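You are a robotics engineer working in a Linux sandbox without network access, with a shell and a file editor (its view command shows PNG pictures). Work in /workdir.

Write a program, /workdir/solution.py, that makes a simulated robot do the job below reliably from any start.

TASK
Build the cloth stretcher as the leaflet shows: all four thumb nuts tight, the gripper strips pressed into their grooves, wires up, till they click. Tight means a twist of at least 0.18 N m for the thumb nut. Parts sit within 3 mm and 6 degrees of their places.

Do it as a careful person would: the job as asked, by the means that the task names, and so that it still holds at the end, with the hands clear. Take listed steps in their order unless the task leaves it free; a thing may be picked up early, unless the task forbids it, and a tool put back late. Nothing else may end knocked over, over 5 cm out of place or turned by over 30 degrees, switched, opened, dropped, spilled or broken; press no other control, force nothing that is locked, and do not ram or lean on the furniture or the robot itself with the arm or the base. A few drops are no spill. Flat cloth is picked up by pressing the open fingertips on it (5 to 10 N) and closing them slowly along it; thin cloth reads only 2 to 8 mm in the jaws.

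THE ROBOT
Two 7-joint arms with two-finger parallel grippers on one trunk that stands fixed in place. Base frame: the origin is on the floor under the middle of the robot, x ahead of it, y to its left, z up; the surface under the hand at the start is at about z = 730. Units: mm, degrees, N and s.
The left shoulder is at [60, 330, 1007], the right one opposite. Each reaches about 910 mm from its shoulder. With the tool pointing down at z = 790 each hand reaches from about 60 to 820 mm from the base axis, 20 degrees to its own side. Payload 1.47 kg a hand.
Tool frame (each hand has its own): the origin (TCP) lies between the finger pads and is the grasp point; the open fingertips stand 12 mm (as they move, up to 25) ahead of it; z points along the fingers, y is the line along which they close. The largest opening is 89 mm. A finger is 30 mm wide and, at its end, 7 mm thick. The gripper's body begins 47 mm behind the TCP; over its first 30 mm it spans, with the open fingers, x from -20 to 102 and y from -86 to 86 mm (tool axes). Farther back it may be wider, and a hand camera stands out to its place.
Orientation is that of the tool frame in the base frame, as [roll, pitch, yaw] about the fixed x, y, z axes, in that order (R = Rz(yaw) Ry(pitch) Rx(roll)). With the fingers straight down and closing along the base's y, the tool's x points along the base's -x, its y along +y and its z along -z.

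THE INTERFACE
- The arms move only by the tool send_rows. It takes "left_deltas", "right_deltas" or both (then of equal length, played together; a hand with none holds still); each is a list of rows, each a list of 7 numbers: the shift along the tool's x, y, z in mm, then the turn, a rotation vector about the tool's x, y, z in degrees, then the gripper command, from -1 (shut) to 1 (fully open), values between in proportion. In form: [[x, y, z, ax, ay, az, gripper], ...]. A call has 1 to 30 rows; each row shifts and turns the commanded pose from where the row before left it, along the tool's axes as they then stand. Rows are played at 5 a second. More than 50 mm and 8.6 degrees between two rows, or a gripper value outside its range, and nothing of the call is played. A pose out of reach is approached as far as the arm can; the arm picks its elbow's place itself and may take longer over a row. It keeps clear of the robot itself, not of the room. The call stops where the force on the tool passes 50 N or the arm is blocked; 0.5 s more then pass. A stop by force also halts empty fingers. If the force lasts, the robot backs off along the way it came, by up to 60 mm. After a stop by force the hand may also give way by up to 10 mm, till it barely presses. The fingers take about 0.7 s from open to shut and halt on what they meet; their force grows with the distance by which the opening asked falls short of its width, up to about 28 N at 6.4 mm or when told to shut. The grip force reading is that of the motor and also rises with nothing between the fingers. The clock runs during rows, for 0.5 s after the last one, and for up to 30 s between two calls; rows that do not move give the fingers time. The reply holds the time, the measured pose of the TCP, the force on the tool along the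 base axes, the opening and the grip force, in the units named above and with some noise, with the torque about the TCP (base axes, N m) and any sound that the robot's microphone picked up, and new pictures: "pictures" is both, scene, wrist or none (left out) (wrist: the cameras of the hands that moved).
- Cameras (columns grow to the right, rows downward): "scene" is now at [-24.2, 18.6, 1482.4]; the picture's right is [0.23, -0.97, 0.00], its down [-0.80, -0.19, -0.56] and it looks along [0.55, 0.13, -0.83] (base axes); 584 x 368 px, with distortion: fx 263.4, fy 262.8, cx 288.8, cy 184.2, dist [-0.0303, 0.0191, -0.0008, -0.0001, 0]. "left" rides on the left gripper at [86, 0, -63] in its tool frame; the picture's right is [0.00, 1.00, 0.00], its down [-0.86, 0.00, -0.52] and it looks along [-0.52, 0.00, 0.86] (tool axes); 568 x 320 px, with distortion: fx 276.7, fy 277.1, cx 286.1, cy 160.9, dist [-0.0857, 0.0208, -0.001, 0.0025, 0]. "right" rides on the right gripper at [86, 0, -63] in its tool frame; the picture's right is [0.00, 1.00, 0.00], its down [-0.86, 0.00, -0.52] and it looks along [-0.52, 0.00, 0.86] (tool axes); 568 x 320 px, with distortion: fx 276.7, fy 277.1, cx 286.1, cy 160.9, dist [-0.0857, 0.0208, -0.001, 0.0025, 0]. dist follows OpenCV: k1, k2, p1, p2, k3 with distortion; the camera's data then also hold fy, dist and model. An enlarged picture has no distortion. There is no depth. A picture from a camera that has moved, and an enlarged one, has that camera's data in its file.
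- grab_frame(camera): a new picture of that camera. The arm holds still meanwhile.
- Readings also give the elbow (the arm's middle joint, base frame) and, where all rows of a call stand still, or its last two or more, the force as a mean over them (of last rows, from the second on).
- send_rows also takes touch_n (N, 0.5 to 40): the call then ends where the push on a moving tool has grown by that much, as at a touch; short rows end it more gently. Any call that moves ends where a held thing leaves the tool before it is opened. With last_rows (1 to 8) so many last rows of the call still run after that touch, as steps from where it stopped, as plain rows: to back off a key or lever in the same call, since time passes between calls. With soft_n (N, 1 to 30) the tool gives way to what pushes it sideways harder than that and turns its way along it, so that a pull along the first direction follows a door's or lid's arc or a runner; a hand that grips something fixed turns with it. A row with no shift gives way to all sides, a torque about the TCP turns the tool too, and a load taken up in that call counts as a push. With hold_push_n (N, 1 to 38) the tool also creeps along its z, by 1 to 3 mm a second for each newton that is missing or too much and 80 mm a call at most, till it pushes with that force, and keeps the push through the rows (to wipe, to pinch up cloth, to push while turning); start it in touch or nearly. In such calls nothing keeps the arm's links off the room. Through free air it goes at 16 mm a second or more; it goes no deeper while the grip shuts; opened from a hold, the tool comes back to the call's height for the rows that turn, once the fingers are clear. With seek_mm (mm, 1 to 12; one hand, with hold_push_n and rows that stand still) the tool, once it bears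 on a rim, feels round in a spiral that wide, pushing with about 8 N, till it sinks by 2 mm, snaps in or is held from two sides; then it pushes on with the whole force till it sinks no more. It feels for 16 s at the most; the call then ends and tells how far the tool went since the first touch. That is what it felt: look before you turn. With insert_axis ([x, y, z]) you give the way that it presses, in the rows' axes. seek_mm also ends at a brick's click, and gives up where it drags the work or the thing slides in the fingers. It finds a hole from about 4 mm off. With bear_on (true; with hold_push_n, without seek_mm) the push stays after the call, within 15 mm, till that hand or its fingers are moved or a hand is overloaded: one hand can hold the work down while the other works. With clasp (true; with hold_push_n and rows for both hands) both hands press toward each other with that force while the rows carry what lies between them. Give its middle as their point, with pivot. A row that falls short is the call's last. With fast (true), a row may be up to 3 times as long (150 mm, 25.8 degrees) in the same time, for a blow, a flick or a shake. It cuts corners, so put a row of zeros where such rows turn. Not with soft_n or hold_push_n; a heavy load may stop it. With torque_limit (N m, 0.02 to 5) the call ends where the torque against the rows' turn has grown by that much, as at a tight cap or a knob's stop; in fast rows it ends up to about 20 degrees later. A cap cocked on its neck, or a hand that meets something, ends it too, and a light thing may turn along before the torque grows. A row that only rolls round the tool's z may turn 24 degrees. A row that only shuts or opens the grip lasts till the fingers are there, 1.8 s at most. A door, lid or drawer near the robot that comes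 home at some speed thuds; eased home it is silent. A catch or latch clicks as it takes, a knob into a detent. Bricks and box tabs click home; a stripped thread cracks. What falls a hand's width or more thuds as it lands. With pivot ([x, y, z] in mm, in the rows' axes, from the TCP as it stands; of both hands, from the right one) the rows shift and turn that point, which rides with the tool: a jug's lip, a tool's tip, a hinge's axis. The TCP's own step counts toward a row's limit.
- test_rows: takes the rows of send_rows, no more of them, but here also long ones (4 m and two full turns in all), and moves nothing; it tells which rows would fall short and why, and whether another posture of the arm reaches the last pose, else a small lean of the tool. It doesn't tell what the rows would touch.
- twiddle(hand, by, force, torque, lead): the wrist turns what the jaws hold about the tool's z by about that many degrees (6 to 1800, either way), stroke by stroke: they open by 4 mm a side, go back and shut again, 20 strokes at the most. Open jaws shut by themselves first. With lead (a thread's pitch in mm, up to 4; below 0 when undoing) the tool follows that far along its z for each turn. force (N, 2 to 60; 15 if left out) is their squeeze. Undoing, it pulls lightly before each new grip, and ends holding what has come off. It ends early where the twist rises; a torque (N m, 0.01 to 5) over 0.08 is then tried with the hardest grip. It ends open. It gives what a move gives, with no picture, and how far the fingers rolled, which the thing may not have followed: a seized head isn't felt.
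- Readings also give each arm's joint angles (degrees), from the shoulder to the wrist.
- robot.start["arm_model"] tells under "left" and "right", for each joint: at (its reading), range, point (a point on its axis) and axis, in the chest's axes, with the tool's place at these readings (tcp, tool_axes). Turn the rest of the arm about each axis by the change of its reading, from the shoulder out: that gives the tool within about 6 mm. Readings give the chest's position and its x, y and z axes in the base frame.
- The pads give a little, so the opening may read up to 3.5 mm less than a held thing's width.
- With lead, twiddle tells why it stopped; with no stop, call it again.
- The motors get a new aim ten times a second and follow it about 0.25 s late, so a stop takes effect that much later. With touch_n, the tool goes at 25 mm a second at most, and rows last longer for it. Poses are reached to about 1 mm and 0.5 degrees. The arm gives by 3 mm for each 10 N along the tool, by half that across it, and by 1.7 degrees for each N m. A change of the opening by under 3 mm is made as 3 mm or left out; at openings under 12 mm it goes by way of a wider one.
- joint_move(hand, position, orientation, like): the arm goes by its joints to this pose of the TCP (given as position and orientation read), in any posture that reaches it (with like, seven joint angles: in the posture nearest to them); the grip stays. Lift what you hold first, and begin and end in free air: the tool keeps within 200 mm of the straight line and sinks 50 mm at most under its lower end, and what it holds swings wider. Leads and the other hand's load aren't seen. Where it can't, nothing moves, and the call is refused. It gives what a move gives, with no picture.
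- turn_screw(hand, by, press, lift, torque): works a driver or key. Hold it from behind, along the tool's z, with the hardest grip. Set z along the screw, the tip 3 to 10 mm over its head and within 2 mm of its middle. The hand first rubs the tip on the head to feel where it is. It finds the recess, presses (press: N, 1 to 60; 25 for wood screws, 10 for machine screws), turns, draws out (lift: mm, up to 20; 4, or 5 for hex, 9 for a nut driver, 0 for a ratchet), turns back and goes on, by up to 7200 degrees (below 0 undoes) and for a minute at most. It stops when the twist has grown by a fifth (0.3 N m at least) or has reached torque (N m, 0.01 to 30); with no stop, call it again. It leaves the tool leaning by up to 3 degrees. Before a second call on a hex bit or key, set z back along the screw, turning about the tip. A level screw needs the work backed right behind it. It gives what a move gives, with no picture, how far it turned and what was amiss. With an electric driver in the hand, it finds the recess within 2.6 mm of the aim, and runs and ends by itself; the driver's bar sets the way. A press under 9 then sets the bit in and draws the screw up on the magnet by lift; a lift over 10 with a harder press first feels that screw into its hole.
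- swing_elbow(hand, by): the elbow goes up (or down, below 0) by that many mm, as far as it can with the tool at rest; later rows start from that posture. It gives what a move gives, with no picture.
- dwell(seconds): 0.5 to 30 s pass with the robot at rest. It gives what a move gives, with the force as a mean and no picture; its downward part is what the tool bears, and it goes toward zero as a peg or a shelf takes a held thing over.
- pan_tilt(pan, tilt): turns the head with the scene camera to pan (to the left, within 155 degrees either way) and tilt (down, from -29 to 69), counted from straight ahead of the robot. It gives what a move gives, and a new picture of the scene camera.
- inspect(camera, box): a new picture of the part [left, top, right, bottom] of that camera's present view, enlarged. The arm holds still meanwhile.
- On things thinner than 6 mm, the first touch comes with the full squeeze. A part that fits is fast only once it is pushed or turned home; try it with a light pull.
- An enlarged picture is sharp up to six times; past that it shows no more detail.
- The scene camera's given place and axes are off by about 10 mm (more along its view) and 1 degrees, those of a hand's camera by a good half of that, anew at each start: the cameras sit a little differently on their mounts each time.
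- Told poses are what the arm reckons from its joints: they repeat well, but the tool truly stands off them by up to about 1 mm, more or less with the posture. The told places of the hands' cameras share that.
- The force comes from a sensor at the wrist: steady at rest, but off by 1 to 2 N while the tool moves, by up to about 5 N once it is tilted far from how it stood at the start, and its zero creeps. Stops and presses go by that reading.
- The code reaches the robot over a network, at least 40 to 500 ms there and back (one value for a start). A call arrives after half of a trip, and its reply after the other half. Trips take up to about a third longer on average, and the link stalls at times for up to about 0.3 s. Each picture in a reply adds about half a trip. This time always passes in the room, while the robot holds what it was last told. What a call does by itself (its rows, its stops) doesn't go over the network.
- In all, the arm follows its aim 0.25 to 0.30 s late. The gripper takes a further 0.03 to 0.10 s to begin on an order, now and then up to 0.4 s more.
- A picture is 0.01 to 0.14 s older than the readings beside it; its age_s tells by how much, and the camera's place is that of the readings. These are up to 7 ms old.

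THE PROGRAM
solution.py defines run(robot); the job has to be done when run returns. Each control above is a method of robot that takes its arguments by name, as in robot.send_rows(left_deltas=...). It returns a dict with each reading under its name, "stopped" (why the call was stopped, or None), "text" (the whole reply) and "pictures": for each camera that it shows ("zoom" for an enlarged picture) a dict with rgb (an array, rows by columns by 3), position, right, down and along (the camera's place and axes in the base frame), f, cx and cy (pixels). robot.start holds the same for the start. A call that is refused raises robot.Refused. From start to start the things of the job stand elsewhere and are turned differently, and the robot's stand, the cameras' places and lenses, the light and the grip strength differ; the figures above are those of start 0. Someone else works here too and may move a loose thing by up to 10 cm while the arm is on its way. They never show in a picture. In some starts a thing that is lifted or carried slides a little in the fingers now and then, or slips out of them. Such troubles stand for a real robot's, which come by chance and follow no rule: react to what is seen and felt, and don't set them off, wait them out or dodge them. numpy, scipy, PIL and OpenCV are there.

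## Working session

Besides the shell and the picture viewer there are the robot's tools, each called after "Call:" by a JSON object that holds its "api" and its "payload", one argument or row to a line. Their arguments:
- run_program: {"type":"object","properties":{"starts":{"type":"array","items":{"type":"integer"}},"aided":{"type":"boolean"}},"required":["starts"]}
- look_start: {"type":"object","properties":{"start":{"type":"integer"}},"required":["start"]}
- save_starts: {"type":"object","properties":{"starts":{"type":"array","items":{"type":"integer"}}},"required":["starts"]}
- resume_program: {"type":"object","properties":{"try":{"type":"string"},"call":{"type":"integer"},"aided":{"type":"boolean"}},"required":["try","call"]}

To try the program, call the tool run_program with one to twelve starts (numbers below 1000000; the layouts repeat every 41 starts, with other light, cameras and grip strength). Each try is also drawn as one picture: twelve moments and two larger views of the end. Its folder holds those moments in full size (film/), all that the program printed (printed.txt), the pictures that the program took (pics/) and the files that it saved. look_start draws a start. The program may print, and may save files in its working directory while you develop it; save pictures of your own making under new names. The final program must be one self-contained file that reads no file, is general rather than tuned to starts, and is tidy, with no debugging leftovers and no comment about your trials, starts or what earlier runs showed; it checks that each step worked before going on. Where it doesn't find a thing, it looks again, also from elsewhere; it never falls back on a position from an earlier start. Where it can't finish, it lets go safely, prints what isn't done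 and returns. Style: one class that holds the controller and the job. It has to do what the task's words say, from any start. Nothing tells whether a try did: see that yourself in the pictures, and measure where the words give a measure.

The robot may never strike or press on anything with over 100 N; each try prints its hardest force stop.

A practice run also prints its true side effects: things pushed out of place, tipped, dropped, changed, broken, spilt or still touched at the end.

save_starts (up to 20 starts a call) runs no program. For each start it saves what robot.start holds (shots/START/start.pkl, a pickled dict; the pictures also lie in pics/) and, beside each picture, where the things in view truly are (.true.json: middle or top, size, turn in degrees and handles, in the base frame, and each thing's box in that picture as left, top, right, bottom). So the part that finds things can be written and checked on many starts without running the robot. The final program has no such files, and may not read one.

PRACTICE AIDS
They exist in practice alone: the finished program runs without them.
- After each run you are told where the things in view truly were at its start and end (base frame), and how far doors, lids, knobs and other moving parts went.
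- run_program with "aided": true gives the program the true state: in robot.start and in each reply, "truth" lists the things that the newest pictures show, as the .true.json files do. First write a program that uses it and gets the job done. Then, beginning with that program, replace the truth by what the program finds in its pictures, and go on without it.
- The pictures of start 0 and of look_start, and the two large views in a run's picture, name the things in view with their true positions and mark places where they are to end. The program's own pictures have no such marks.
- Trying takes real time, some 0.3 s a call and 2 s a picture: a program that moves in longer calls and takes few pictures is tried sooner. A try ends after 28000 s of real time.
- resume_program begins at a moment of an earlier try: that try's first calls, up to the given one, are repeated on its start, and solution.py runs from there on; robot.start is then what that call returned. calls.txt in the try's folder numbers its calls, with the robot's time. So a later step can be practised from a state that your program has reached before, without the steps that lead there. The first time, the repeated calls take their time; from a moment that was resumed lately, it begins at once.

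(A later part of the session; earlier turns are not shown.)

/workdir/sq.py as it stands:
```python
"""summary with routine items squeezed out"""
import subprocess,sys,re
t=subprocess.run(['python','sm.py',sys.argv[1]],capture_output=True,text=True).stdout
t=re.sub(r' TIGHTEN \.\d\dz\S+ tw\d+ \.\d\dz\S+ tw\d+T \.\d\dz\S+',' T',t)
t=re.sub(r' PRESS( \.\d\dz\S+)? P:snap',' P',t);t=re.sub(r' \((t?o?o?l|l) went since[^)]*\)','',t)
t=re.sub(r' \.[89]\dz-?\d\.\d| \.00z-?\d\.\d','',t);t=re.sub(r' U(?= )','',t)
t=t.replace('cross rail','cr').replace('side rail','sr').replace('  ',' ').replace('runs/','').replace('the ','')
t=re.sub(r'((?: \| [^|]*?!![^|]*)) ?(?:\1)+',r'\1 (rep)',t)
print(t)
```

Call:
{"api": "run_program", "payload": {
  "starts": [295,296,297,298,299,300,301,302,303,304,305,306]
}}

```text
start 295: the program ran to its end; ended at 1852 s after 851 calls; force stops 0; side effects: none; picture: runs/048_start295/film.png
truly, at the start (base frame, mm): side cheek middle [402.0, -188.0, 788.0], turned 0.0 degrees; side cheek middle [402.0, -242.0, 788.0], turned 0.0 degrees; brace middle [402.0, 161.0, 756.0], turned 0.0 degrees; cross rail middle [598.0, 287.0, 746.0], turned 6.0 degrees; cross rail middle [447.0, 318.0, 747.0], turned -90.0 degrees; side rail middle [372.0, 318.0, 747.0], turned -90.0 degrees; side rail middle [297.0, 318.0, 747.0], turned -90.0 degrees; thumb nut middle [503.0, -467.0, 741.0], turned -167.0 degrees; thumb nut middle [335.0, -376.0, 745.0], turned -118.0 degrees; thumb nut middle [706.0, -322.0, 737.0], turned 2.0 degrees; thumb nut middle [616.0, -306.0, 737.0], turned -135.0 degrees; gripper strip middle [490.0, -298.0, 746.0], turned 0.0 degrees; gripper strip middle [455.0, -345.0, 746.0], turned 168.0 degrees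; gripper strip middle [210.0, -221.0, 738.0], turned 88.0 degrees; gripper strip middle [390.0, -482.0, 743.0], turned 157.0 degrees; stretcher base middle [412.0, -10.0, 747.0], turned -90.0 degrees
truly, at the end (base frame, mm): side cheek middle [411.0, 97.0, 796.0], turned -3.0 degrees; side cheek middle [402.0, -103.0, 796.0], turned -3.0 degrees; brace middle [407.0, -3.0, 775.0], turned -93.0 degrees; cross rail middle [306.0, 2.0, 825.0], turned -93.0 degrees; cross rail middle [506.0, -7.0, 825.0], turned 88.0 degrees; side rail middle [411.0, 97.0, 825.0], turned 178.0 degrees; side rail middle [402.0, -103.0, 825.0], turned 178.0 degrees; thumb nut middle [311.0, 102.0, 841.0], turned 137.0 degrees; thumb nut middle [502.0, -107.0, 841.0], turned -91.0 degrees; thumb nut middle [511.0, 92.0, 841.0], turned 109.0 degrees; thumb nut middle [302.0, -98.0, 841.0], turned -85.0 degrees; gripper strip middle [411.0, 97.0, 837.0], turned -2.0 degrees; gripper strip middle [306.0, 2.0, 837.0], turned -93.0 degrees; gripper strip middle [402.0, -103.0, 837.0], turned -2.0 degrees; gripper strip middle [506.0, -7.0, 837.0], turned -92.0 degrees; thread reel middle [527.0, -590.0, 751.0], turned -90.0 degrees
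Trying again: the cross rail is no longer where it was.
Trying again: the fingers did not close well on the strip.
The stretcher is built.

start 296: the program ran to its end; ended at 1917 s after 890 calls; force stops 0; side effects: none; picture: runs/048_start296/film.png
truly, at the start (base frame, mm): side cheek middle [602.0, -88.0, 788.0], turned 0.0 degrees; side cheek middle [602.0, -142.0, 788.0], turned 0.0 degrees; brace middle [602.0, 261.0, 756.0], turned 0.0 degrees; cross rail middle [816.0, 424.0, 745.0], turned -24.0 degrees; cross rail middle [646.0, 438.0, 747.0], turned 82.0 degrees; side rail middle [572.0, 418.0, 747.0], turned -90.0 degrees; side rail middle [450.0, 416.0, 747.0], turned -96.0 degrees; thumb nut middle [504.0, -343.0, 745.0], turned -177.0 degrees; thumb nut middle [562.0, -412.0, 737.0], turned -119.0 degrees; thumb nut middle [452.0, -53.0, 745.0], turned 86.0 degrees; thumb nut middle [763.0, -123.0, 745.0], turned -75.0 degrees; gripper strip middle [690.0, -198.0, 746.0], turned 0.0 degrees; gripper strip middle [641.0, -253.0, 746.0], turned 169.0 degrees; gripper strip middle [437.0, 107.0, 746.0], turned -96.0 degrees; gripper strip middle [408.0, -191.0, 738.0], turned -87.0 degrees; stretcher base middle [612.0, 90.0, 747.0], turned -90.0 degrees
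truly, at the end (base frame, mm): side cheek middle [587.0, -19.0, 796.0], turned -3.0 degrees; side cheek middle [596.0, 181.0, 796.0], turned -3.0 degrees; brace middle [591.0, 81.0, 775.0], turned -93.0 degrees; cross rail middle [692.0, 76.0, 825.0], turned -93.0 degrees; cross rail middle [492.0, 85.0, 825.0], turned -93.0 degrees; side rail middle [588.0, -19.0, 825.0], turned 177.0 degrees; side rail middle [596.0, 181.0, 825.0], turned 177.0 degrees; thumb nut middle [496.0, 185.0, 841.0], turned -135.0 degrees; thumb nut middle [687.0, -23.0, 841.0], turned -133.0 degrees; thumb nut middle [487.0, -14.0, 841.0], turned 23.0 degrees; thumb nut middle [696.0, 176.0, 841.0], turned 26.0 degrees; gripper strip middle [588.0, -19.0, 837.0], turned -3.0 degrees; gripper strip middle [596.0, 181.0, 837.0], turned 177.0 degrees; gripper strip middle [492.0, 85.0, 837.0], turned -93.0 degrees; gripper strip middle [692.0, 76.0, 837.0], turned 87.0 degrees
Trying again: the fingers did not close well on the strip.
The stretcher is built.

start 297: the program ran to its end; ended at 2192 s after 905 calls; force stops 0; side effects: none; picture: runs/048_start297/film.png
truly, at the start (base frame, mm): side cheek middle [602.0, -138.0, 788.0], turned 0.0 degrees; side cheek middle [602.0, -192.0, 788.0], turned 0.0 degrees; brace middle [602.0, 211.0, 756.0], turned 0.0 degrees; cross rail middle [799.0, 429.0, 745.0], turned -68.0 degrees; cross rail middle [647.0, 368.0, 747.0], turned -90.0 degrees; side rail middle [589.0, 432.0, 747.0], turned 91.0 degrees; side rail middle [460.0, 447.0, 747.0], turned 101.0 degrees; thumb nut middle [542.0, -482.0, 737.0], turned -117.0 degrees; thumb nut middle [804.0, -310.0, 737.0], turned -71.0 degrees; thumb nut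 middle [633.0, -463.0, 737.0], turned 66.0 degrees; thumb nut middle [755.0, -162.0, 745.0], turned 141.0 degrees; gripper strip middle [716.0, -247.0, 746.0], turned 179.0 degrees; gripper strip middle [690.0, -298.0, 746.0], turned 0.0 degrees; gripper strip middle [514.0, -248.0, 746.0], turned 0.0 degrees; gripper strip middle [514.0, -298.0, 746.0], turned 0.0 degrees; stretcher base middle [612.0, 40.0, 747.0], turned -90.0 degrees
truly, at the end (base frame, mm): side cheek middle [604.0, -64.0, 796.0], turned 0.0 degrees; side cheek middle [606.0, 136.0, 796.0], turned 0.0 degrees; brace middle [605.0, 36.0, 775.0], turned -91.0 degrees; cross rail middle [705.0, 35.0, 825.0], turned 89.0 degrees; cross rail middle [505.0, 37.0, 825.0], turned 89.0 degrees; side rail middle [604.0, -64.0, 825.0], turned -1.0 degrees; side rail middle [606.0, 137.0, 825.0], turned 0.0 degrees; thumb nut middle [504.0, -63.0, 841.0], turned 155.0 degrees; thumb nut middle [706.0, 135.0, 841.0], turned 55.0 degrees; thumb nut middle [704.0, -65.0, 841.0], turned -28.0 degrees; thumb nut middle [506.0, 137.0, 841.0], turned -140.0 degrees; gripper strip middle [606.0, 137.0, 837.0], turned 180.0 degrees; gripper strip middle [705.0, 35.0, 837.0], turned 89.0 degrees; gripper strip middle [604.0, -64.0, 837.0], turned -1.0 degrees; gripper strip middle [505.0, 37.0, 837.0], turned 89.0 degrees
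Trying again: no nut lies where one was seen.
The stretcher is built.

start 298: the program ran to its end; ended at 1802 s after 786 calls; force stops 0; side effects: none; picture: runs/048_start298/film.png
truly, at the start (base frame, mm): side cheek middle [602.0, 12.0, 788.0], turned 0.0 degrees; side cheek middle [602.0, -42.0, 788.0], turned 0.0 degrees; brace middle [602.0, 361.0, 756.0], turned 0.0 degrees; cross rail middle [722.0, 518.0, 747.0], turned -90.0 degrees; cross rail middle [647.0, 518.0, 747.0], turned -90.0 degrees; side rail middle [568.0, 581.0, 747.0], turned -91.0 degrees; side rail middle [469.0, 583.0, 747.0], turned -106.0 degrees; thumb nut middle [413.0, -262.0, 737.0], turned -40.0 degrees; thumb nut middle [590.0, -196.0, 745.0], turned 158.0 degrees; thumb nut middle [445.0, -7.0, 745.0], turned 126.0 degrees; thumb nut middle [644.0, -245.0, 745.0], turned -156.0 degrees; gripper strip middle [690.0, -98.0, 746.0], turned 0.0 degrees; gripper strip middle [690.0, -148.0, 746.0], turned 0.0 degrees; gripper strip middle [408.0, 192.0, 738.0], turned -95.0 degrees; gripper strip middle [478.0, -178.0, 746.0], turned -38.0 degrees; stretcher base middle [612.0, 190.0, 747.0], turned -90.0 degrees
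truly, at the end (base frame, mm): side cheek middle [612.0, 291.0, 796.0], turned -1.0 degrees; side cheek middle [609.0, 91.0, 796.0], turned -1.0 degrees; brace middle [610.0, 191.0, 775.0], turned 89.0 degrees; cross rail middle [710.0, 188.0, 825.0], turned -91.0 degrees; cross rail middle [510.0, 191.0, 825.0], turned -91.0 degrees; side rail middle [609.0, 90.0, 825.0], turned 179.0 degrees; side rail middle [611.0, 290.0, 825.0], turned 179.0 degrees; thumb nut middle [512.0, 292.0, 841.0], turned 80.0 degrees; thumb nut middle [712.0, 289.0, 841.0], turned 65.0 degrees; thumb nut middle [509.0, 92.0, 841.0], turned 160.0 degrees; thumb nut middle [709.0, 89.0, 841.0], turned -65.0 degrees; gripper strip middle [611.0, 290.0, 837.0], turned -1.0 degrees; gripper strip middle [710.0, 188.0, 837.0], turned -91.0 degrees; gripper strip middle [510.0, 191.0, 837.0], turned 89.0 degrees; gripper strip middle [609.0, 90.0, 837.0], turned -1.0 degrees
The stretcher is built.

start 299: the program ran to its end; ended at 1564 s after 751 calls; force stops 0; side effects: none; picture: runs/048_start299/film.png
truly, at the start (base frame, mm): side cheek middle [552.0, -38.0, 788.0], turned 0.0 degrees; side cheek middle [552.0, -92.0, 788.0], turned 0.0 degrees; brace middle [552.0, 311.0, 756.0], turned 0.0 degrees; cross rail middle [672.0, 468.0, 747.0], turned -90.0 degrees; cross rail middle [597.0, 468.0, 747.0], turned -90.0 degrees; side rail middle [522.0, 468.0, 747.0], turned -90.0 degrees; side rail middle [447.0, 468.0, 747.0], turned -90.0 degrees; thumb nut middle [406.0, -86.0, 745.0], turned 34.0 degrees; thumb nut middle [862.0, -148.0, 737.0], turned -130.0 degrees; thumb nut middle [741.0, -242.0, 737.0], turned -82.0 degrees; thumb nut middle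 [768.0, -188.0, 737.0], turned 63.0 degrees; gripper strip middle [640.0, -148.0, 746.0], turned 0.0 degrees; gripper strip middle [640.0, -198.0, 746.0], turned 0.0 degrees; gripper strip middle [693.0, -352.0, 738.0], turned -15.0 degrees; gripper strip middle [479.0, -145.0, 746.0], turned 3.0 degrees; stretcher base middle [562.0, 140.0, 747.0], turned -90.0 degrees
truly, at the end (base frame, mm): side cheek middle [564.0, 240.0, 796.0], turned 0.0 degrees; side cheek middle [563.0, 40.0, 796.0], turned 0.0 degrees; brace middle [564.0, 140.0, 775.0], turned -90.0 degrees; cross rail middle [463.0, 140.0, 825.0], turned 90.0 degrees; cross rail middle [664.0, 140.0, 825.0], turned -90.0 degrees; side rail middle [564.0, 40.0, 825.0], turned -180.0 degrees; side rail middle [565.0, 240.0, 825.0], turned 180.0 degrees; thumb nut middle [664.0, 239.0, 841.0], turned -17.0 degrees; thumb nut middle [464.0, 240.0, 841.0], turned 3.0 degrees; thumb nut middle [463.0, 40.0, 841.0], turned -109.0 degrees; thumb nut middle [663.0, 40.0, 841.0], turned -153.0 degrees; gripper strip middle [463.0, 140.0, 837.0], turned 90.0 degrees; gripper strip middle [565.0, 240.0, 837.0], turned 0.0 degrees; gripper strip middle [664.0, 140.0, 837.0], turned 90.0 degrees; gripper strip middle [564.0, 40.0, 837.0], turned 0.0 degrees; yellow t-shirt middle [566.0, -710.0, 732.0], its own corners (two of the hem, then the upper outer ends) [[383.0, -845.0, 732.0], [384.0, -576.0, 735.0], [653.0, -501.0, 733.0], [653.0, -919.0, 733.0]], the middle of its top edge [726.0, -710.0, 732.0], 100% lying open
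Trying again: the fingers did not close well on the cross rail.
The stretcher is built.

start 300: the program ran to its end; ended at 1800 s after 838 calls; force stops 0; side effects: none; picture: runs/048_start300/film.png
truly, at the start (base frame, mm): side cheek middle [652.0, -38.0, 788.0], turned 0.0 degrees; side cheek middle [652.0, -92.0, 788.0], turned 0.0 degrees; brace middle [652.0, 311.0, 756.0], turned 0.0 degrees; cross rail middle [772.0, 468.0, 747.0], turned -90.0 degrees; cross rail middle [697.0, 468.0, 747.0], turned -90.0 degrees; side rail middle [622.0, 468.0, 747.0], turned -90.0 degrees; side rail middle [547.0, 468.0, 747.0], turned -90.0 degrees; thumb nut middle [609.0, -237.0, 745.0], turned -142.0 degrees; thumb nut middle [822.0, -22.0, 745.0], turned 12.0 degrees; thumb nut middle [690.0, -308.0, 745.0], turned 157.0 degrees; thumb nut middle [594.0, -377.0, 737.0], turned -135.0 degrees; gripper strip middle [740.0, -148.0, 746.0], turned 0.0 degrees; gripper strip middle [740.0, -198.0, 746.0], turned 0.0 degrees; gripper strip middle [484.0, 93.0, 746.0], turned 114.0 degrees; gripper strip middle [564.0, -198.0, 746.0], turned 0.0 degrees; yellow t-shirt middle [665.0, -710.0, 732.0], its own corners (two of the hem, then the upper outer ends) [[483.0, -845.0, 732.0], [483.0, -576.0, 735.0], [753.0, -501.0, 733.0], [753.0, -919.0, 733.0]], the middle of its top edge [826.0, -710.0, 732.0], 100% lying open
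truly, at the end (base frame, mm): side cheek middle [661.0, 243.0, 796.0], turned 0.0 degrees; side cheek middle [660.0, 44.0, 796.0], turned 0.0 degrees; brace middle [661.0, 143.0, 775.0], turned 90.0 degrees; cross rail middle [761.0, 143.0, 825.0], turned 90.0 degrees; cross rail middle [560.0, 144.0, 825.0], turned -90.0 degrees; side rail middle [660.0, 43.0, 825.0], turned 179.0 degrees; side rail middle [661.0, 244.0, 825.0], turned 180.0 degrees; thumb nut middle [761.0, 242.0, 841.0], turned 101.0 degrees; thumb nut middle [560.0, 44.0, 841.0], turned -56.0 degrees; thumb nut middle [561.0, 244.0, 841.0], turned -148.0 degrees; thumb nut middle [760.0, 43.0, 841.0], turned -32.0 degrees; gripper strip middle [661.0, 244.0, 837.0], turned 180.0 degrees; gripper strip middle [761.0, 143.0, 837.0], turned 90.0 degrees; gripper strip middle [660.0, 43.0, 837.0], turned 179.0 degrees; gripper strip middle [560.0, 144.0, 837.0], turned 90.0 degrees
Trying again: the nut reaches no place as it sits in the fingers.
The stretcher is built.

start 301: the program ran to its end; ended at 1575 s after 736 calls; force stops 0; side effects: none; picture: runs/048_start301/film.png
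truly, at the start (base frame, mm): side cheek middle [502.0, -138.0, 788.0], turned 0.0 degrees; side cheek middle [502.0, -192.0, 788.0], turned 0.0 degrees; brace middle [502.0, 211.0, 756.0], turned 0.0 degrees; cross rail middle [737.0, 448.0, 739.0], turned -68.0 degrees; cross rail middle [547.0, 368.0, 747.0], turned -90.0 degrees; side rail middle [472.0, 368.0, 747.0], turned -90.0 degrees; side rail middle [372.0, 374.0, 747.0], turned -86.0 degrees; thumb nut middle [451.0, -431.0, 737.0], turned 40.0 degrees; thumb nut middle [640.0, -372.0, 745.0], turned -91.0 degrees; thumb nut middle [552.0, -331.0, 745.0], turned 90.0 degrees; thumb nut middle [440.0, -480.0, 737.0], turned -1.0 degrees; gripper strip middle [590.0, -248.0, 746.0], turned 0.0 degrees; gripper strip middle [590.0, -298.0, 746.0], turned 0.0 degrees; gripper strip middle [352.0, -263.0, 746.0], turned 88.0 degrees; gripper strip middle [319.0, -59.0, 743.0], turned 82.0 degrees; stretcher base middle [512.0, 40.0, 747.0], turned -90.0 degrees
truly, at the end (base frame, mm): side cheek middle [512.0, 138.0, 796.0], turned 0.0 degrees; side cheek middle [513.0, -61.0, 796.0], turned 0.0 degrees; brace middle [512.0, 38.0, 775.0], turned -90.0 degrees; cross rail middle [413.0, 39.0, 825.0], turned 90.0 degrees; cross rail middle [613.0, 39.0, 825.0], turned 90.0 degrees; side rail middle [514.0, -61.0, 825.0], turned -180.0 degrees; side rail middle [512.0, 139.0, 825.0], turned -180.0 degrees; thumb nut middle [613.0, -61.0, 841.0], turned 128.0 degrees; thumb nut middle [612.0, 139.0, 841.0], turned -153.0 degrees; thumb nut middle [412.0, 138.0, 841.0], turned 29.0 degrees; thumb nut middle [413.0, -62.0, 841.0], turned 109.0 degrees; gripper strip middle [512.0, 139.0, 837.0], turned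 0.0 degrees; gripper strip middle [613.0, 39.0, 837.0], turned 90.0 degrees; gripper strip middle [413.0, 39.0, 837.0], turned 90.0 degrees; gripper strip middle [514.0, -61.0, 837.0], turned -180.0 degrees; yellow t-shirt middle [516.0, -810.0, 732.0], its own corners (two of the hem, then the upper outer ends) [[333.0, -945.0, 732.0], [334.0, -676.0, 735.0], [603.0, -601.0, 733.0], [603.0, -1019.0, 733.0]], the middle of its top edge [676.0, -810.0, 732.0], 100% lying open
Trying again: the side rail slipped out of the fingers.
The stretcher is built.

start 302: the program ran to its end; ended at 1701 s after 741 calls; force stops 0; side effects: none; picture: runs/048_start302/film.png
truly, at the start (base frame, mm): side cheek middle [502.0, -88.0, 788.0], turned 0.0 degrees; side cheek middle [502.0, -142.0, 788.0], turned 0.0 degrees; brace middle [502.0, 261.0, 756.0], turned 0.0 degrees; cross rail middle [688.0, 437.0, 746.0], turned 61.0 degrees; cross rail middle [547.0, 418.0, 747.0], turned -90.0 degrees; side rail middle [472.0, 418.0, 747.0], turned -90.0 degrees; side rail middle [386.0, 445.0, 747.0], turned 86.0 degrees; thumb nut middle [720.0, -274.0, 737.0], turned -38.0 degrees; thumb nut middle [381.0, -290.0, 745.0], turned 63.0 degrees; thumb nut middle [399.0, -369.0, 741.0], turned 28.0 degrees; thumb nut middle [595.0, -348.0, 745.0], turned -10.0 degrees; gripper strip middle [590.0, -198.0, 746.0], turned 0.0 degrees; gripper strip middle [590.0, -248.0, 746.0], turned 0.0 degrees; gripper strip middle [414.0, -198.0, 746.0], turned 0.0 degrees; gripper strip middle [329.0, -20.0, 746.0], turned 110.0 degrees; stretcher base middle [512.0, 90.0, 747.0], turned -90.0 degrees
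truly, at the end (base frame, mm): side cheek middle [514.0, 184.0, 796.0], turned -1.0 degrees; side cheek middle [511.0, -16.0, 796.0], turned -1.0 degrees; brace middle [512.0, 84.0, 775.0], turned -91.0 degrees; cross rail middle [412.0, 85.0, 825.0], turned -91.0 degrees; cross rail middle [612.0, 82.0, 825.0], turned 89.0 degrees; side rail middle [514.0, 184.0, 825.0], turned 179.0 degrees; side rail middle [511.0, -17.0, 825.0], turned -1.0 degrees; thumb nut middle [411.0, -14.0, 841.0], turned -89.0 degrees; thumb nut middle [611.0, -18.0, 841.0], turned 74.0 degrees; thumb nut middle [614.0, 182.0, 841.0], turned -83.0 degrees; thumb nut middle [414.0, 185.0, 841.0], turned 52.0 degrees; gripper strip middle [412.0, 85.0, 837.0], turned 89.0 degrees; gripper strip middle [612.0, 82.0, 837.0], turned 89.0 degrees; gripper strip middle [514.0, 184.0, 837.0], turned -1.0 degrees; gripper strip middle [511.0, -17.0, 837.0], turned -1.0 degrees; yellow t-shirt middle [515.0, -760.0, 732.0], its own corners (two of the hem, then the upper outer ends) [[333.0, -895.0, 732.0], [333.0, -626.0, 735.0], [603.0, -551.0, 733.0], [603.0, -969.0, 733.0]], the middle of its top edge [676.0, -760.0, 732.0], 100% lying open
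The stretcher is built.

start 303: the program ran to its end; ended at 1903 s after 863 calls; force stops 0; side effects: none; picture: runs/048_start303/film.png
truly, at the start (base frame, mm): side cheek middle [652.0, -38.0, 788.0], turned 0.0 degrees; side cheek middle [652.0, -92.0, 788.0], turned 0.0 degrees; brace middle [652.0, 311.0, 756.0], turned 0.0 degrees; cross rail middle [772.0, 468.0, 747.0], turned -90.0 degrees; cross rail middle [697.0, 468.0, 747.0], turned -90.0 degrees; side rail middle [622.0, 468.0, 747.0], turned -90.0 degrees; side rail middle [547.0, 468.0, 747.0], turned -90.0 degrees; thumb nut middle [498.0, -39.0, 745.0], turned -13.0 degrees; thumb nut middle [865.0, -219.0, 737.0], turned -166.0 degrees; thumb nut middle [555.0, -137.0, 745.0], turned -84.0 degrees; thumb nut middle [759.0, -288.0, 745.0], turned 32.0 degrees; gripper strip middle [740.0, -148.0, 746.0], turned 0.0 degrees; gripper strip middle [740.0, -198.0, 746.0], turned 0.0 degrees; gripper strip middle [551.0, -379.0, 738.0], turned -163.0 degrees; gripper strip middle [708.0, -302.0, 746.0], turned 90.0 degrees; yellow t-shirt middle [666.0, -710.0, 732.0], its own corners (two of the hem, then the upper outer ends) [[483.0, -845.0, 732.0], [484.0, -576.0, 735.0], [753.0, -501.0, 733.0], [753.0, -919.0, 733.0]], the middle of its top edge [826.0, -710.0, 732.0], 100% lying open
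truly, at the end (base frame, mm): side cheek middle [654.0, 238.0, 796.0], turned 1.0 degrees; side cheek middle [657.0, 38.0, 796.0], turned 1.0 degrees; brace middle [656.0, 138.0, 775.0], turned 91.0 degrees; cross rail middle [756.0, 140.0, 825.0], turned 91.0 degrees; cross rail middle [555.0, 137.0, 825.0], turned -89.0 degrees; side rail middle [654.0, 238.0, 825.0], turned -179.0 degrees; side rail middle [657.0, 37.0, 825.0], turned -179.0 degrees; thumb nut middle [557.0, 37.0, 841.0], turned 76.0 degrees; thumb nut middle [757.0, 40.0, 841.0], turned -31.0 degrees; thumb nut middle [754.0, 240.0, 841.0], turned -168.0 degrees; thumb nut middle [554.0, 237.0, 841.0], turned 3.0 degrees; gripper strip middle [555.0, 137.0, 837.0], turned 91.0 degrees; gripper strip middle [657.0, 37.0, 837.0], turned 1.0 degrees; gripper strip middle [654.0, 238.0, 837.0], turned 1.0 degrees; gripper strip middle [756.0, 140.0, 837.0], turned -89.0 degrees
Trying again: the strip does not sit in its place.
The stretcher is built.

start 304: the program ran to its end; ended at 1638 s after 735 calls; force stops 0; side effects: none; picture: runs/048_start304/film.png
truly, at the start (base frame, mm): side cheek middle [652.0, -138.0, 788.0], turned 0.0 degrees; side cheek middle [652.0, -192.0, 788.0], turned 0.0 degrees; brace middle [652.0, 211.0, 756.0], turned 0.0 degrees; cross rail middle [809.0, 445.0, 747.0], turned -123.0 degrees; cross rail middle [697.0, 368.0, 747.0], turned -90.0 degrees; side rail middle [622.0, 368.0, 747.0], turned -90.0 degrees; side rail middle [547.0, 368.0, 747.0], turned -90.0 degrees; thumb nut middle [770.0, -442.0, 737.0], turned 47.0 degrees; thumb nut middle [776.0, -341.0, 745.0], turned -85.0 degrees; thumb nut middle [706.0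, -468.0, 737.0], turned 143.0 degrees; thumb nut middle [478.0, -351.0, 745.0], turned 111.0 degrees; gripper strip middle [740.0, -248.0, 746.0], turned 0.0 degrees; gripper strip middle [659.0, -320.0, 746.0], turned -178.0 degrees; gripper strip middle [805.0, -383.0, 746.0], turned -3.0 degrees; gripper strip middle [613.0, -456.0, 742.0], turned 63.0 degrees; stretcher base middle [662.0, 40.0, 747.0], turned -90.0 degrees
truly, at the end (base frame, mm): side cheek middle [657.0, -66.0, 796.0], turned 0.0 degrees; side cheek middle [657.0, 134.0, 796.0], turned 0.0 degrees; brace middle [657.0, 34.0, 775.0], turned -90.0 degrees; cross rail middle [757.0, 34.0, 825.0], turned 90.0 degrees; cross rail middle [557.0, 35.0, 825.0], turned -90.0 degrees; side rail middle [657.0, -66.0, 825.0], turned -180.0 degrees; side rail middle [657.0, 134.0, 825.0], turned 180.0 degrees; thumb nut middle [757.0, 134.0, 841.0], turned 68.0 degrees; thumb nut middle [557.0, -66.0, 841.0], turned -172.0 degrees; thumb nut middle [757.0, -66.0, 841.0], turned -115.0 degrees; thumb nut middle [557.0, 134.0, 841.0], turned -141.0 degrees; gripper strip middle [657.0, -66.0, 837.0], turned 0.0 degrees; gripper strip middle [557.0, 35.0, 837.0], turned -90.0 degrees; gripper strip middle [757.0, 34.0, 837.0], turned 90.0 degrees; gripper strip middle [657.0, 134.0, 837.0], turned 0.0 degrees
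The stretcher is built.

start 305: the program ran to its end; ended at 1786 s after 816 calls; force stops 0; side effects: none; picture: runs/048_start305/film.png
truly, at the start (base frame, mm): side cheek middle [502.0, -138.0, 788.0], turned 0.0 degrees; side cheek middle [502.0, -192.0, 788.0], turned 0.0 degrees; brace middle [502.0, 211.0, 756.0], turned 0.0 degrees; cross rail middle [728.0, 456.0, 744.0], turned 150.0 degrees; cross rail middle [547.0, 368.0, 747.0], turned -90.0 degrees; side rail middle [359.0, 378.0, 747.0], turned 90.0 degrees; side rail middle [419.0, 444.0, 747.0], turned -92.0 degrees; thumb nut middle [625.0, -416.0, 742.0], turned 54.0 degrees; thumb nut middle [400.0, -372.0, 745.0], turned 80.0 degrees; thumb nut middle [458.0, -246.0, 745.0], turned 92.0 degrees; thumb nut middle [416.0, -482.0, 737.0], turned 75.0 degrees; gripper strip middle [590.0, -248.0, 746.0], turned 0.0 degrees; gripper strip middle [590.0, -298.0, 746.0], turned 0.0 degrees; gripper strip middle [823.0, -236.0, 738.0], turned -58.0 degrees; gripper strip middle [310.0, -298.0, 738.0], turned 93.0 degrees; stretcher base middle [512.0, 40.0, 747.0], turned -90.0 degrees
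truly, at the end (base frame, mm): side cheek middle [512.0, 139.0, 796.0], turned 1.0 degrees; side cheek middle [514.0, -61.0, 796.0], turned 1.0 degrees; brace middle [513.0, 39.0, 775.0], turned -89.0 degrees; cross rail middle [413.0, 38.0, 825.0], turned 91.0 degrees; cross rail middle [613.0, 40.0, 825.0], turned 90.0 degrees; side rail middle [512.0, 140.0, 825.0], turned -180.0 degrees; side rail middle [514.0, -61.0, 825.0], turned 1.0 degrees; thumb nut middle [612.0, 140.0, 841.0], turned -46.0 degrees; thumb nut middle [414.0, -62.0, 841.0], turned 77.0 degrees; thumb nut middle [614.0, -60.0, 841.0], turned 91.0 degrees; thumb nut middle [412.0, 138.0, 841.0], turned -98.0 degrees; gripper strip middle [512.0, 140.0, 837.0], turned 0.0 degrees; gripper strip middle [413.0, 38.0, 837.0], turned 91.0 degrees; gripper strip middle [613.0, 40.0, 837.0], turned 90.0 degrees; gripper strip middle [514.0, -61.0, 837.0], turned -179.0 degrees; yellow t-shirt middle [515.0, -810.0, 732.0], its own corners (two of the hem, then the upper outer ends) [[333.0, -945.0, 732.0], [333.0, -676.0, 735.0], [603.0, -601.0, 733.0], [603.0, -1019.0, 733.0]], the middle of its top edge [676.0, -810.0, 732.0], 100% lying open
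Trying again: the nut is no longer where it was.
Trying again: the fingers did not close well on the strip.
Trying again: the fingers did not close well on the strip.
The stretcher is built.

start 306: the program ran to its end; ended at 1827 s after 964 calls; force stops 0; side effects: none; picture: runs/048_start306/film.png
truly, at the start (base frame, mm): side cheek middle [652.0, -188.0, 788.0], turned 0.0 degrees; side cheek middle [652.0, -242.0, 788.0], turned 0.0 degrees; brace middle [652.0, 161.0, 756.0], turned 0.0 degrees; cross rail middle [772.0, 318.0, 747.0], turned -90.0 degrees; cross rail middle [697.0, 318.0, 747.0], turned -90.0 degrees; side rail middle [622.0, 318.0, 747.0], turned -90.0 degrees; side rail middle [547.0, 318.0, 747.0], turned -90.0 degrees; thumb nut middle [610.0, -508.0, 737.0], turned -60.0 degrees; thumb nut middle [598.0, -382.0, 745.0], turned -104.0 degrees; thumb nut middle [807.0, -405.0, 745.0], turned -45.0 degrees; thumb nut middle [599.0, -450.0, 745.0], turned -38.0 degrees; gripper strip middle [740.0, -298.0, 746.0], turned 0.0 degrees; gripper strip middle [740.0, -348.0, 746.0], turned 0.0 degrees; gripper strip middle [533.0, -294.0, 746.0], turned -165.0 degrees; gripper strip middle [499.0, -445.0, 746.0], turned -88.0 degrees; stretcher base middle [662.0, -10.0, 747.0], turned -90.0 degrees
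truly, at the end (base frame, mm): side cheek middle [653.0, -106.0, 796.0], turned -2.0 degrees; side cheek middle [659.0, 94.0, 796.0], turned -2.0 degrees; brace middle [656.0, -6.0, 775.0], turned 88.0 degrees; cross rail middle [756.0, -10.0, 825.0], turned -92.0 degrees; cross rail middle [556.0, -3.0, 825.0], turned 88.0 degrees; side rail middle [653.0, -106.0, 825.0], turned -2.0 degrees; side rail middle [659.0, 94.0, 825.0], turned -2.0 degrees; thumb nut middle [753.0, -109.0, 841.0], turned -79.0 degrees; thumb nut middle [559.0, 97.0, 841.0], turned -98.0 degrees; thumb nut middle [759.0, 91.0, 841.0], turned -71.0 degrees; thumb nut middle [553.0, -103.0, 841.0], turned 7.0 degrees; gripper strip middle [756.0, -10.0, 837.0], turned 88.0 degrees; gripper strip middle [659.0, 94.0, 837.0], turned -2.0 degrees; gripper strip middle [653.0, -106.0, 837.0], turned 178.0 degrees; gripper strip middle [556.0, -3.0, 837.0], turned -92.0 degrees
Trying again: the side rail slipped out of the fingers.
Trying again: the side rail slipped out of the fingers.
Trying again: the strip slipped out of the fingers.
Trying again: the fingers did not close well on the strip.
The stretcher is built.
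```

```bash
cd /workdir; python sq.py 048 | cut -c1-900
```

```text
048_start295 ASIDE brace PD | cheek: 7 p6 f-1 | cheek: 11 p9 p9 f-0 | brace: 43 p21 p20 f1 | cr: 0 | cr: !!cr is no longer where it was!! | cr: 1 | sr: 1 | sr: 13 p5 p5 f-1 -0 | nut: 5 .77z5.6 T | nut: ASIDE nut PD 11 p5 T | nut: 6 T | nut: 11 p6 T | strip: ASIDE strip <634 arm can't take that pose from this posture; short by 0.> !!fingers did not close well on strip!! | strip: 1 P | strip: 2 P | strip: 5 p2 P | strip: 5 p4 f1 P END cpu 215.01 real 2090.82
048_start296 ASIDE brace PD ASIDE strip PD ASIDE nut PD | cheek: 6 p-0 | cheek: 1 | brace: 39 p36 p36 f-1 SLIDE [-15. -10.] | cr: 0 | cr: -0 | sr: 0 | sr: 6 p-0 | nut: 11 p6 T | nut: 7 T | nut: ASIDE nut PD 6 T | nut: 13 p13 f7 T SLIDE [-10. -5.] | strip: 2 .79z0.4 P | strip: 1 P SLIDE [-10. 0.] | strip: 2 PRESS P:snap | strip: ASIDE strip ROLL !!fingers did not close well on strip!! | strip: ASIDE strip ROLL PD 3 P END cpu 251.81 real 2080.65
048_start297 SWEEP (nut) ASIDE brace PD | cheek: 1 | cheek: 11 p0 | brace: 16 p15 f0 SLIDE [-10. -10.] | cr: ASIDE cr PD -0 | cr: ASIDE cr PD 0 | sr: 0 | sr: 9 p8 f-2 | nut: 8 T | nut: 6 T | nut: ASIDE nut PD 6 T | nut: !!no nut lies where one was seen!! SWEEP (nut) | nut: 6 T | strip: 1 P | strip: 6 p2 P | strip: 4 p2 PRESS P:snap | strip: 2 PRESS P:snap END cpu 267.32 real 2198.37
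048_start298 ASIDE brace PD | cheek: 12 p9 p-0 | cheek: 12 p1 | brace: 21 p19 p15 p1 | cr: 1 | cr: 1 | sr: 13 p7 p11 f0 | sr: -0 | nut: 6 .78z5.9 T | nut: 6 T | nut: ASIDE nut PD 6 T | nut: ASIDE nut PD 11 p11 f6 T | strip: 2 P | strip: ASIDE strip ROLL 4 p4 f1 PRESS P:snap | strip: 3 P | strip: 2 P END cpu 186.75 real 1993.52
048_start299 ASIDE brace PD | cheek: 6 p0 | cheek: 11 p0 | brace: 15 p1 | cr: -0 | cr: !!fingers did not close well on cr!! | cr: 0 | sr: -0 | sr: -0 | nut: 6 T | nut: 10 p5 T | nut: ASIDE nut PD 7 TIGHTEN tw1180 tw1007T | nut: ASIDE nut PD 11 p11 f6 T | strip: 2 P | strip: 2 P | strip: 1 P | strip: 1 PRESS P:snap END cpu 138.22 real 1673.45
048_start300 ASIDE brace PD ASIDE strip PD | cheek: -0 ASIDE nut PD | cheek: 11 p1 | brace: 1 SLIDE [-60. 35.] | cr: 0 | cr: -0 | sr: -1 | sr: -0 | nut: 7 T | nut: ASIDE nut PD 6 T | nut: !!nut reaches no place as it sits in fingers!! PD | nut: ASIDE nut PD 6 T | nut: 6 T | strip: 1 P | strip: 4 p3 P | strip: ASIDE strip PD 2 P | strip: ASIDE strip PD 1 P SLIDE [ 54.99 -31.22] END cpu 159.48 real 1926.39
048_start301 ASIDE brace PD | cheek: 5 p-0 | cheek: 0 | brace: 14 p1 | cr: 0 | cr: 0 | sr: 6 p0 | sr: <299 stopped in row 6 (left hand): held thing left tool; > !!sr slipped out of fingers!! | sr: 22 p-0 | nut: 11 p5 T | nut: 7 T | nut: 11 p11 f7 T | nut: ASIDE nut PD 6 T | strip: ASIDE strip ROLL 1 P | strip: 2 P | strip: 2 P | strip: 3 P END cpu 141.55 real 1745.54
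048_start302 ASIDE brace PD | cheek: 0 | cheek: 11 p0 | brace: 38 p1 | cr: 0 | cr: 0 | sr: 6 p0 | sr: 0 | nut: 7 T | nut: ASIDE nut PD 7 T | nut: 11 p11 f6 T | nut: 12 p11 f6 T | strip: 2 P | strip: 1 P | strip: 3 P | strip: 6 p6 f3 P END cpu 165.14 real 1875.00
048_start303 ASIDE brace PD | cheek: 11 p9 p8 f3 -0 | cheek: -0 | brace: 19 p20 f18 11 p1 SLIDE [-60. 15.] | cr: 32 p1 | cr: 1 | sr: 0 | sr: -0 | nut: 7 T | nut: 6 T | nut: ASIDE nut PD 8 T | nut: ASIDE nut PD 6 T | strip: 7 p6 f2 .77z1.4 P | strip: 2 P | strip: 2 p2 2 <740 arm is stretched; short by 4.0 mm and 0.0 degrees)> p5 f1 PRESS .68z5.8 !!strip does not sit in its place!! P | strip: ASIDE strip PD 2 P SLIDE [ 68.3 -11.87] END cpu 168.25 real 2076.34
048_start304 ASIDE brace PD | cheek: 0 | cheek: 0 | brace: 15 p0 SLIDE [-55. -25.] | cr: 1 | cr: 0 | sr: 0 | sr: 21 p0 | nut: 17 p17 6 T | nut: 10 p6 T | nut: 6 TIGHTEN tw1140 tw942 .70z0.0 tw47T | nut: ASIDE nut PD 12 p11 f6 T | strip: 1 P | strip: 1 P | strip: 3 PRESS P:snap | strip: 2 P SLIDE [51.19 21.22] END cpu 233.59 real 1944.86
048_start305 ASIDE brace PD | cheek: 1 | cheek: 11 p9 p9 f-1 | brace: 37 p0 | cr: 0 | cr: -1 | sr: -0 | sr: 0 | nut: 11 p6 T | nut: 12 p12 f6 T | nut: !!nut is no longer where it was!! | nut: 11 p7 T | nut: ASIDE nut PD 6 T | strip: 1 P | strip: 4 p3 P | strip: 6 p5 f1 P | strip: ASIDE strip !!fingers did not close well on strip!! (rep) | strip: 4 p4 f1 P END cpu 180.58 real 2001.07
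048_start306 ASIDE brace PD | cheek: 12 p4 p4 12 p10 p8 f4 10 p9 2 p0 | cheek: 12 p12 f4 p8 12 p10 p10 10 0 | brace: 16 p-0 SLIDE [-55. 10.] | cr: -0 | cr: -1 | sr: <407 stopped in row 6 (left hand): held thing left tool; > !!sr slipped out of fingers!! | sr: <429 stopped in row 6 (left hand): held thing left tool; > !!sr slipped out of fingers!! | sr: 6 p0 | sr: 1 | nut: 12 p12 f6 T | nut: 11 p11 f6 T | nut: ASIDE nut PD 6 T | nut: 6 T | strip: 3 P | strip: 4 p2 P | strip: <820 stopped in row 8 (right hand): held thing left tool;> !!strip slipped out of fingers!! | strip: ASIDE strip !!fingers did not close well on strip!! | strip: 6 p2 P | strip: 1 P SLIDE [50.12 -3.1 ] END cpu 183.02 real 2012.12
```

```bash
cd /workdir; for s in 295 296 299 305 306; do echo == $s; grep -n "did not close well" -B7 -A1 runs/048_start$s/log.txt | cut -c1-230; done; grep -n "close_on" -A8 devjob.py
```

```text
== 295
283-628 t1471 identify {kind=strip pose=[ 223.77 -224.1   733.18  -38.76  -38.35   83.73] tint=0.99} {share=0.76 count=202} tilt 49.39
284-628 t1471 ASIDE strip
285-628 t1471 way_down cpu 0.60
286-628 t1471 take strip left {tool=[ 20.   -25.84   6.5    0.   127.28 127.28] cost=1.00} 41.00 5.48 [-40. -14. 5.]
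287-630 t1491 seize {share=0.71 count=117} 0.99
288-634 t1498  > send_rows {} left hand out of reach, approached as far as the arm can: row 1 (row 1: the arm can't take that pose from this posture; short by 0.0 mm and 3.0 degrees)
289-635 t1500 closed to 18.40
290:635 t1500 TROUBLE the fingers did not close well on the strip
291-638 t1508 UNWIND left (-18.60 -34.60 -28.90 135.00 -16.60 76.50 15.90)
== 296
354-784 t1708 identify {kind=strip pose=[ 429.7  -195.46  750.76   69.25  -66.21  -73.  ] tint=0.98} {share=0.75 count=162} tilt 87.33
355-788 t1727 identify {kind=strip pose=[ 428.99 -189.22  751.42   72.38  -69.12  -70.93] tint=0.97} {share=0.76 count=200} tilt 91.43
356-788 t1727 ASIDE strip
357-788 t1727 ROLL
358-788 t1727 take strip right {tool=[ -20.     19.84    6.5    -0.   -127.28  127.28] cost=0.20} 27.00 0.20 [0. 0. 0.]
359-790 t1749 seize {share=0.50 count=89} 0.95
360-795 t1756 closed to 0.00
361:795 t1756 TROUBLE the fingers did not close well on the strip
362-798 t1761 UNWIND right (-94.90 -34.50 31.70 134.10 17.60 77.10 -17.10)
== 299
86-220 t281 confirm {share=0.97 count=848} [[ 0.29 0.32 -0.02] [ 0.29 -0.57 -0.05]]
87-220 t281 room cpu 0.38
88-220 t281 ADD cross rail cpu 40.97 real 370.19
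89-225 t292 identify {kind=cross rail pose=[672.65 468.02 738.27   0.     0.    89.92] tint=0.96} {share=0.99 count=608} tilt 0.00
90-225 t292 take cross rail left {tool=[ -0.    -0.    27.15 180.    -0.     0.  ] cost=0.00} 50.00 0.18 [0. 0. 0.]
91-227 t295 seize {share=0.97 count=186} 1.00
92-232 t302 closed to 0.00
93:232 t302 TROUBLE the fingers did not close well on the cross rail
94-248 t321 identify {kind=nut pose=[ 861.69 -149.53  729.77    0.     -0.      0.24] tint=1.00} {share=0.88 count=157} tilt 0.00
== 305
328-706 t1585 ADD strip cpu 133.18 real 1799.02
329-710 t1592 identify {kind=strip pose=[ 823.31 -236.21  731.57   -0.      0.    122.41] tint=1.00} {share=0.88 count=201} tilt 0.00
330-710 t1592 ASIDE strip
331-710 t1592 way_down cpu 0.46
332-710 t1592 take strip right {tool=[   5.18   -0.     34.67   -0.   -168.     -0.  ] cost=0.66} 68.00 4.35 [-0. 0. 45.]
333-712 t1597 seize {share=0.73 count=92} 1.00
334-717 t1606 closed to 0.00
335:717 t1606 TROUBLE the fingers did not close well on the strip
336-721 t1615 UNWIND right (-17.00 -34.80 -30.10 134.90 -16.90 76.50 16.40)
--
339-733 t1619 ADD strip cpu 138.69 real 1824.76
340-737 t1632 identify {kind=strip pose=[ 822.59 -237.84  731.54   -0.     -0.    -43.83] tint=1.00} {share=0.90 count=183} tilt 0.00
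341-737 t1632 ASIDE strip
342-737 t1632 way_down cpu 0.54
343-737 t1632 take strip right {tool=[ -5.18   0.    34.67 179.01  -0.    18.82] cost=0.66} 68.00 3.75 [ 0. -0. 45.]
344-739 t1651 seize {share=0.81 count=91} 1.00
345-744 t1660 closed to 0.00
346:744 t1660 TROUBLE the fingers did not close well on the strip
347-757 t1667 stock 2.23 st[ 823 -238]0.92e 3
== 306
374-832 t1615 ADD strip cpu 142.89 real 1799.22
375-836 t1626 identify {kind=strip pose=[ 736.62 -248.21  741.19  -49.13   -0.03    0.19] tint=1.00} {share=0.84 count=200} tilt 49.13
376-836 t1626 ASIDE strip
377-836 t1626 way_down cpu 0.39
378-836 t1626 take strip right {tool=[ 34.83 -22.63   6.5  -89.64   9.42  -9.42] cost=1.45} 29.00 1.71 [-41. -0. -0.]
379-838 t1646 seize {share=0.91 count=117} 1.00
380-843 t1654 closed to 18.50
381:843 t1654 TROUBLE the fingers did not close well on the strip
382-846 t1659 UNWIND right (-8.70 -37.60 -35.70 134.50 -21.70 78.20 21.10)
104:    def close_on(s,hand,goal,width,kind):
105:        try: super().close_on(hand,goal,width,kind)
106-        except Trouble: s.note('closed to',s.lastw);raise
107-    def set_jaws(s,hand,width):
108-        r=super().set_jaws(hand,width)
109-        if width==0: s.lastw=s.width(hand)
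110-        return r
111-    def snap(s,*a,**k):
112-        v=super().snap(*a,**k);s.lastsnap=v;return v
113-    def seize(s,part,plan):
```

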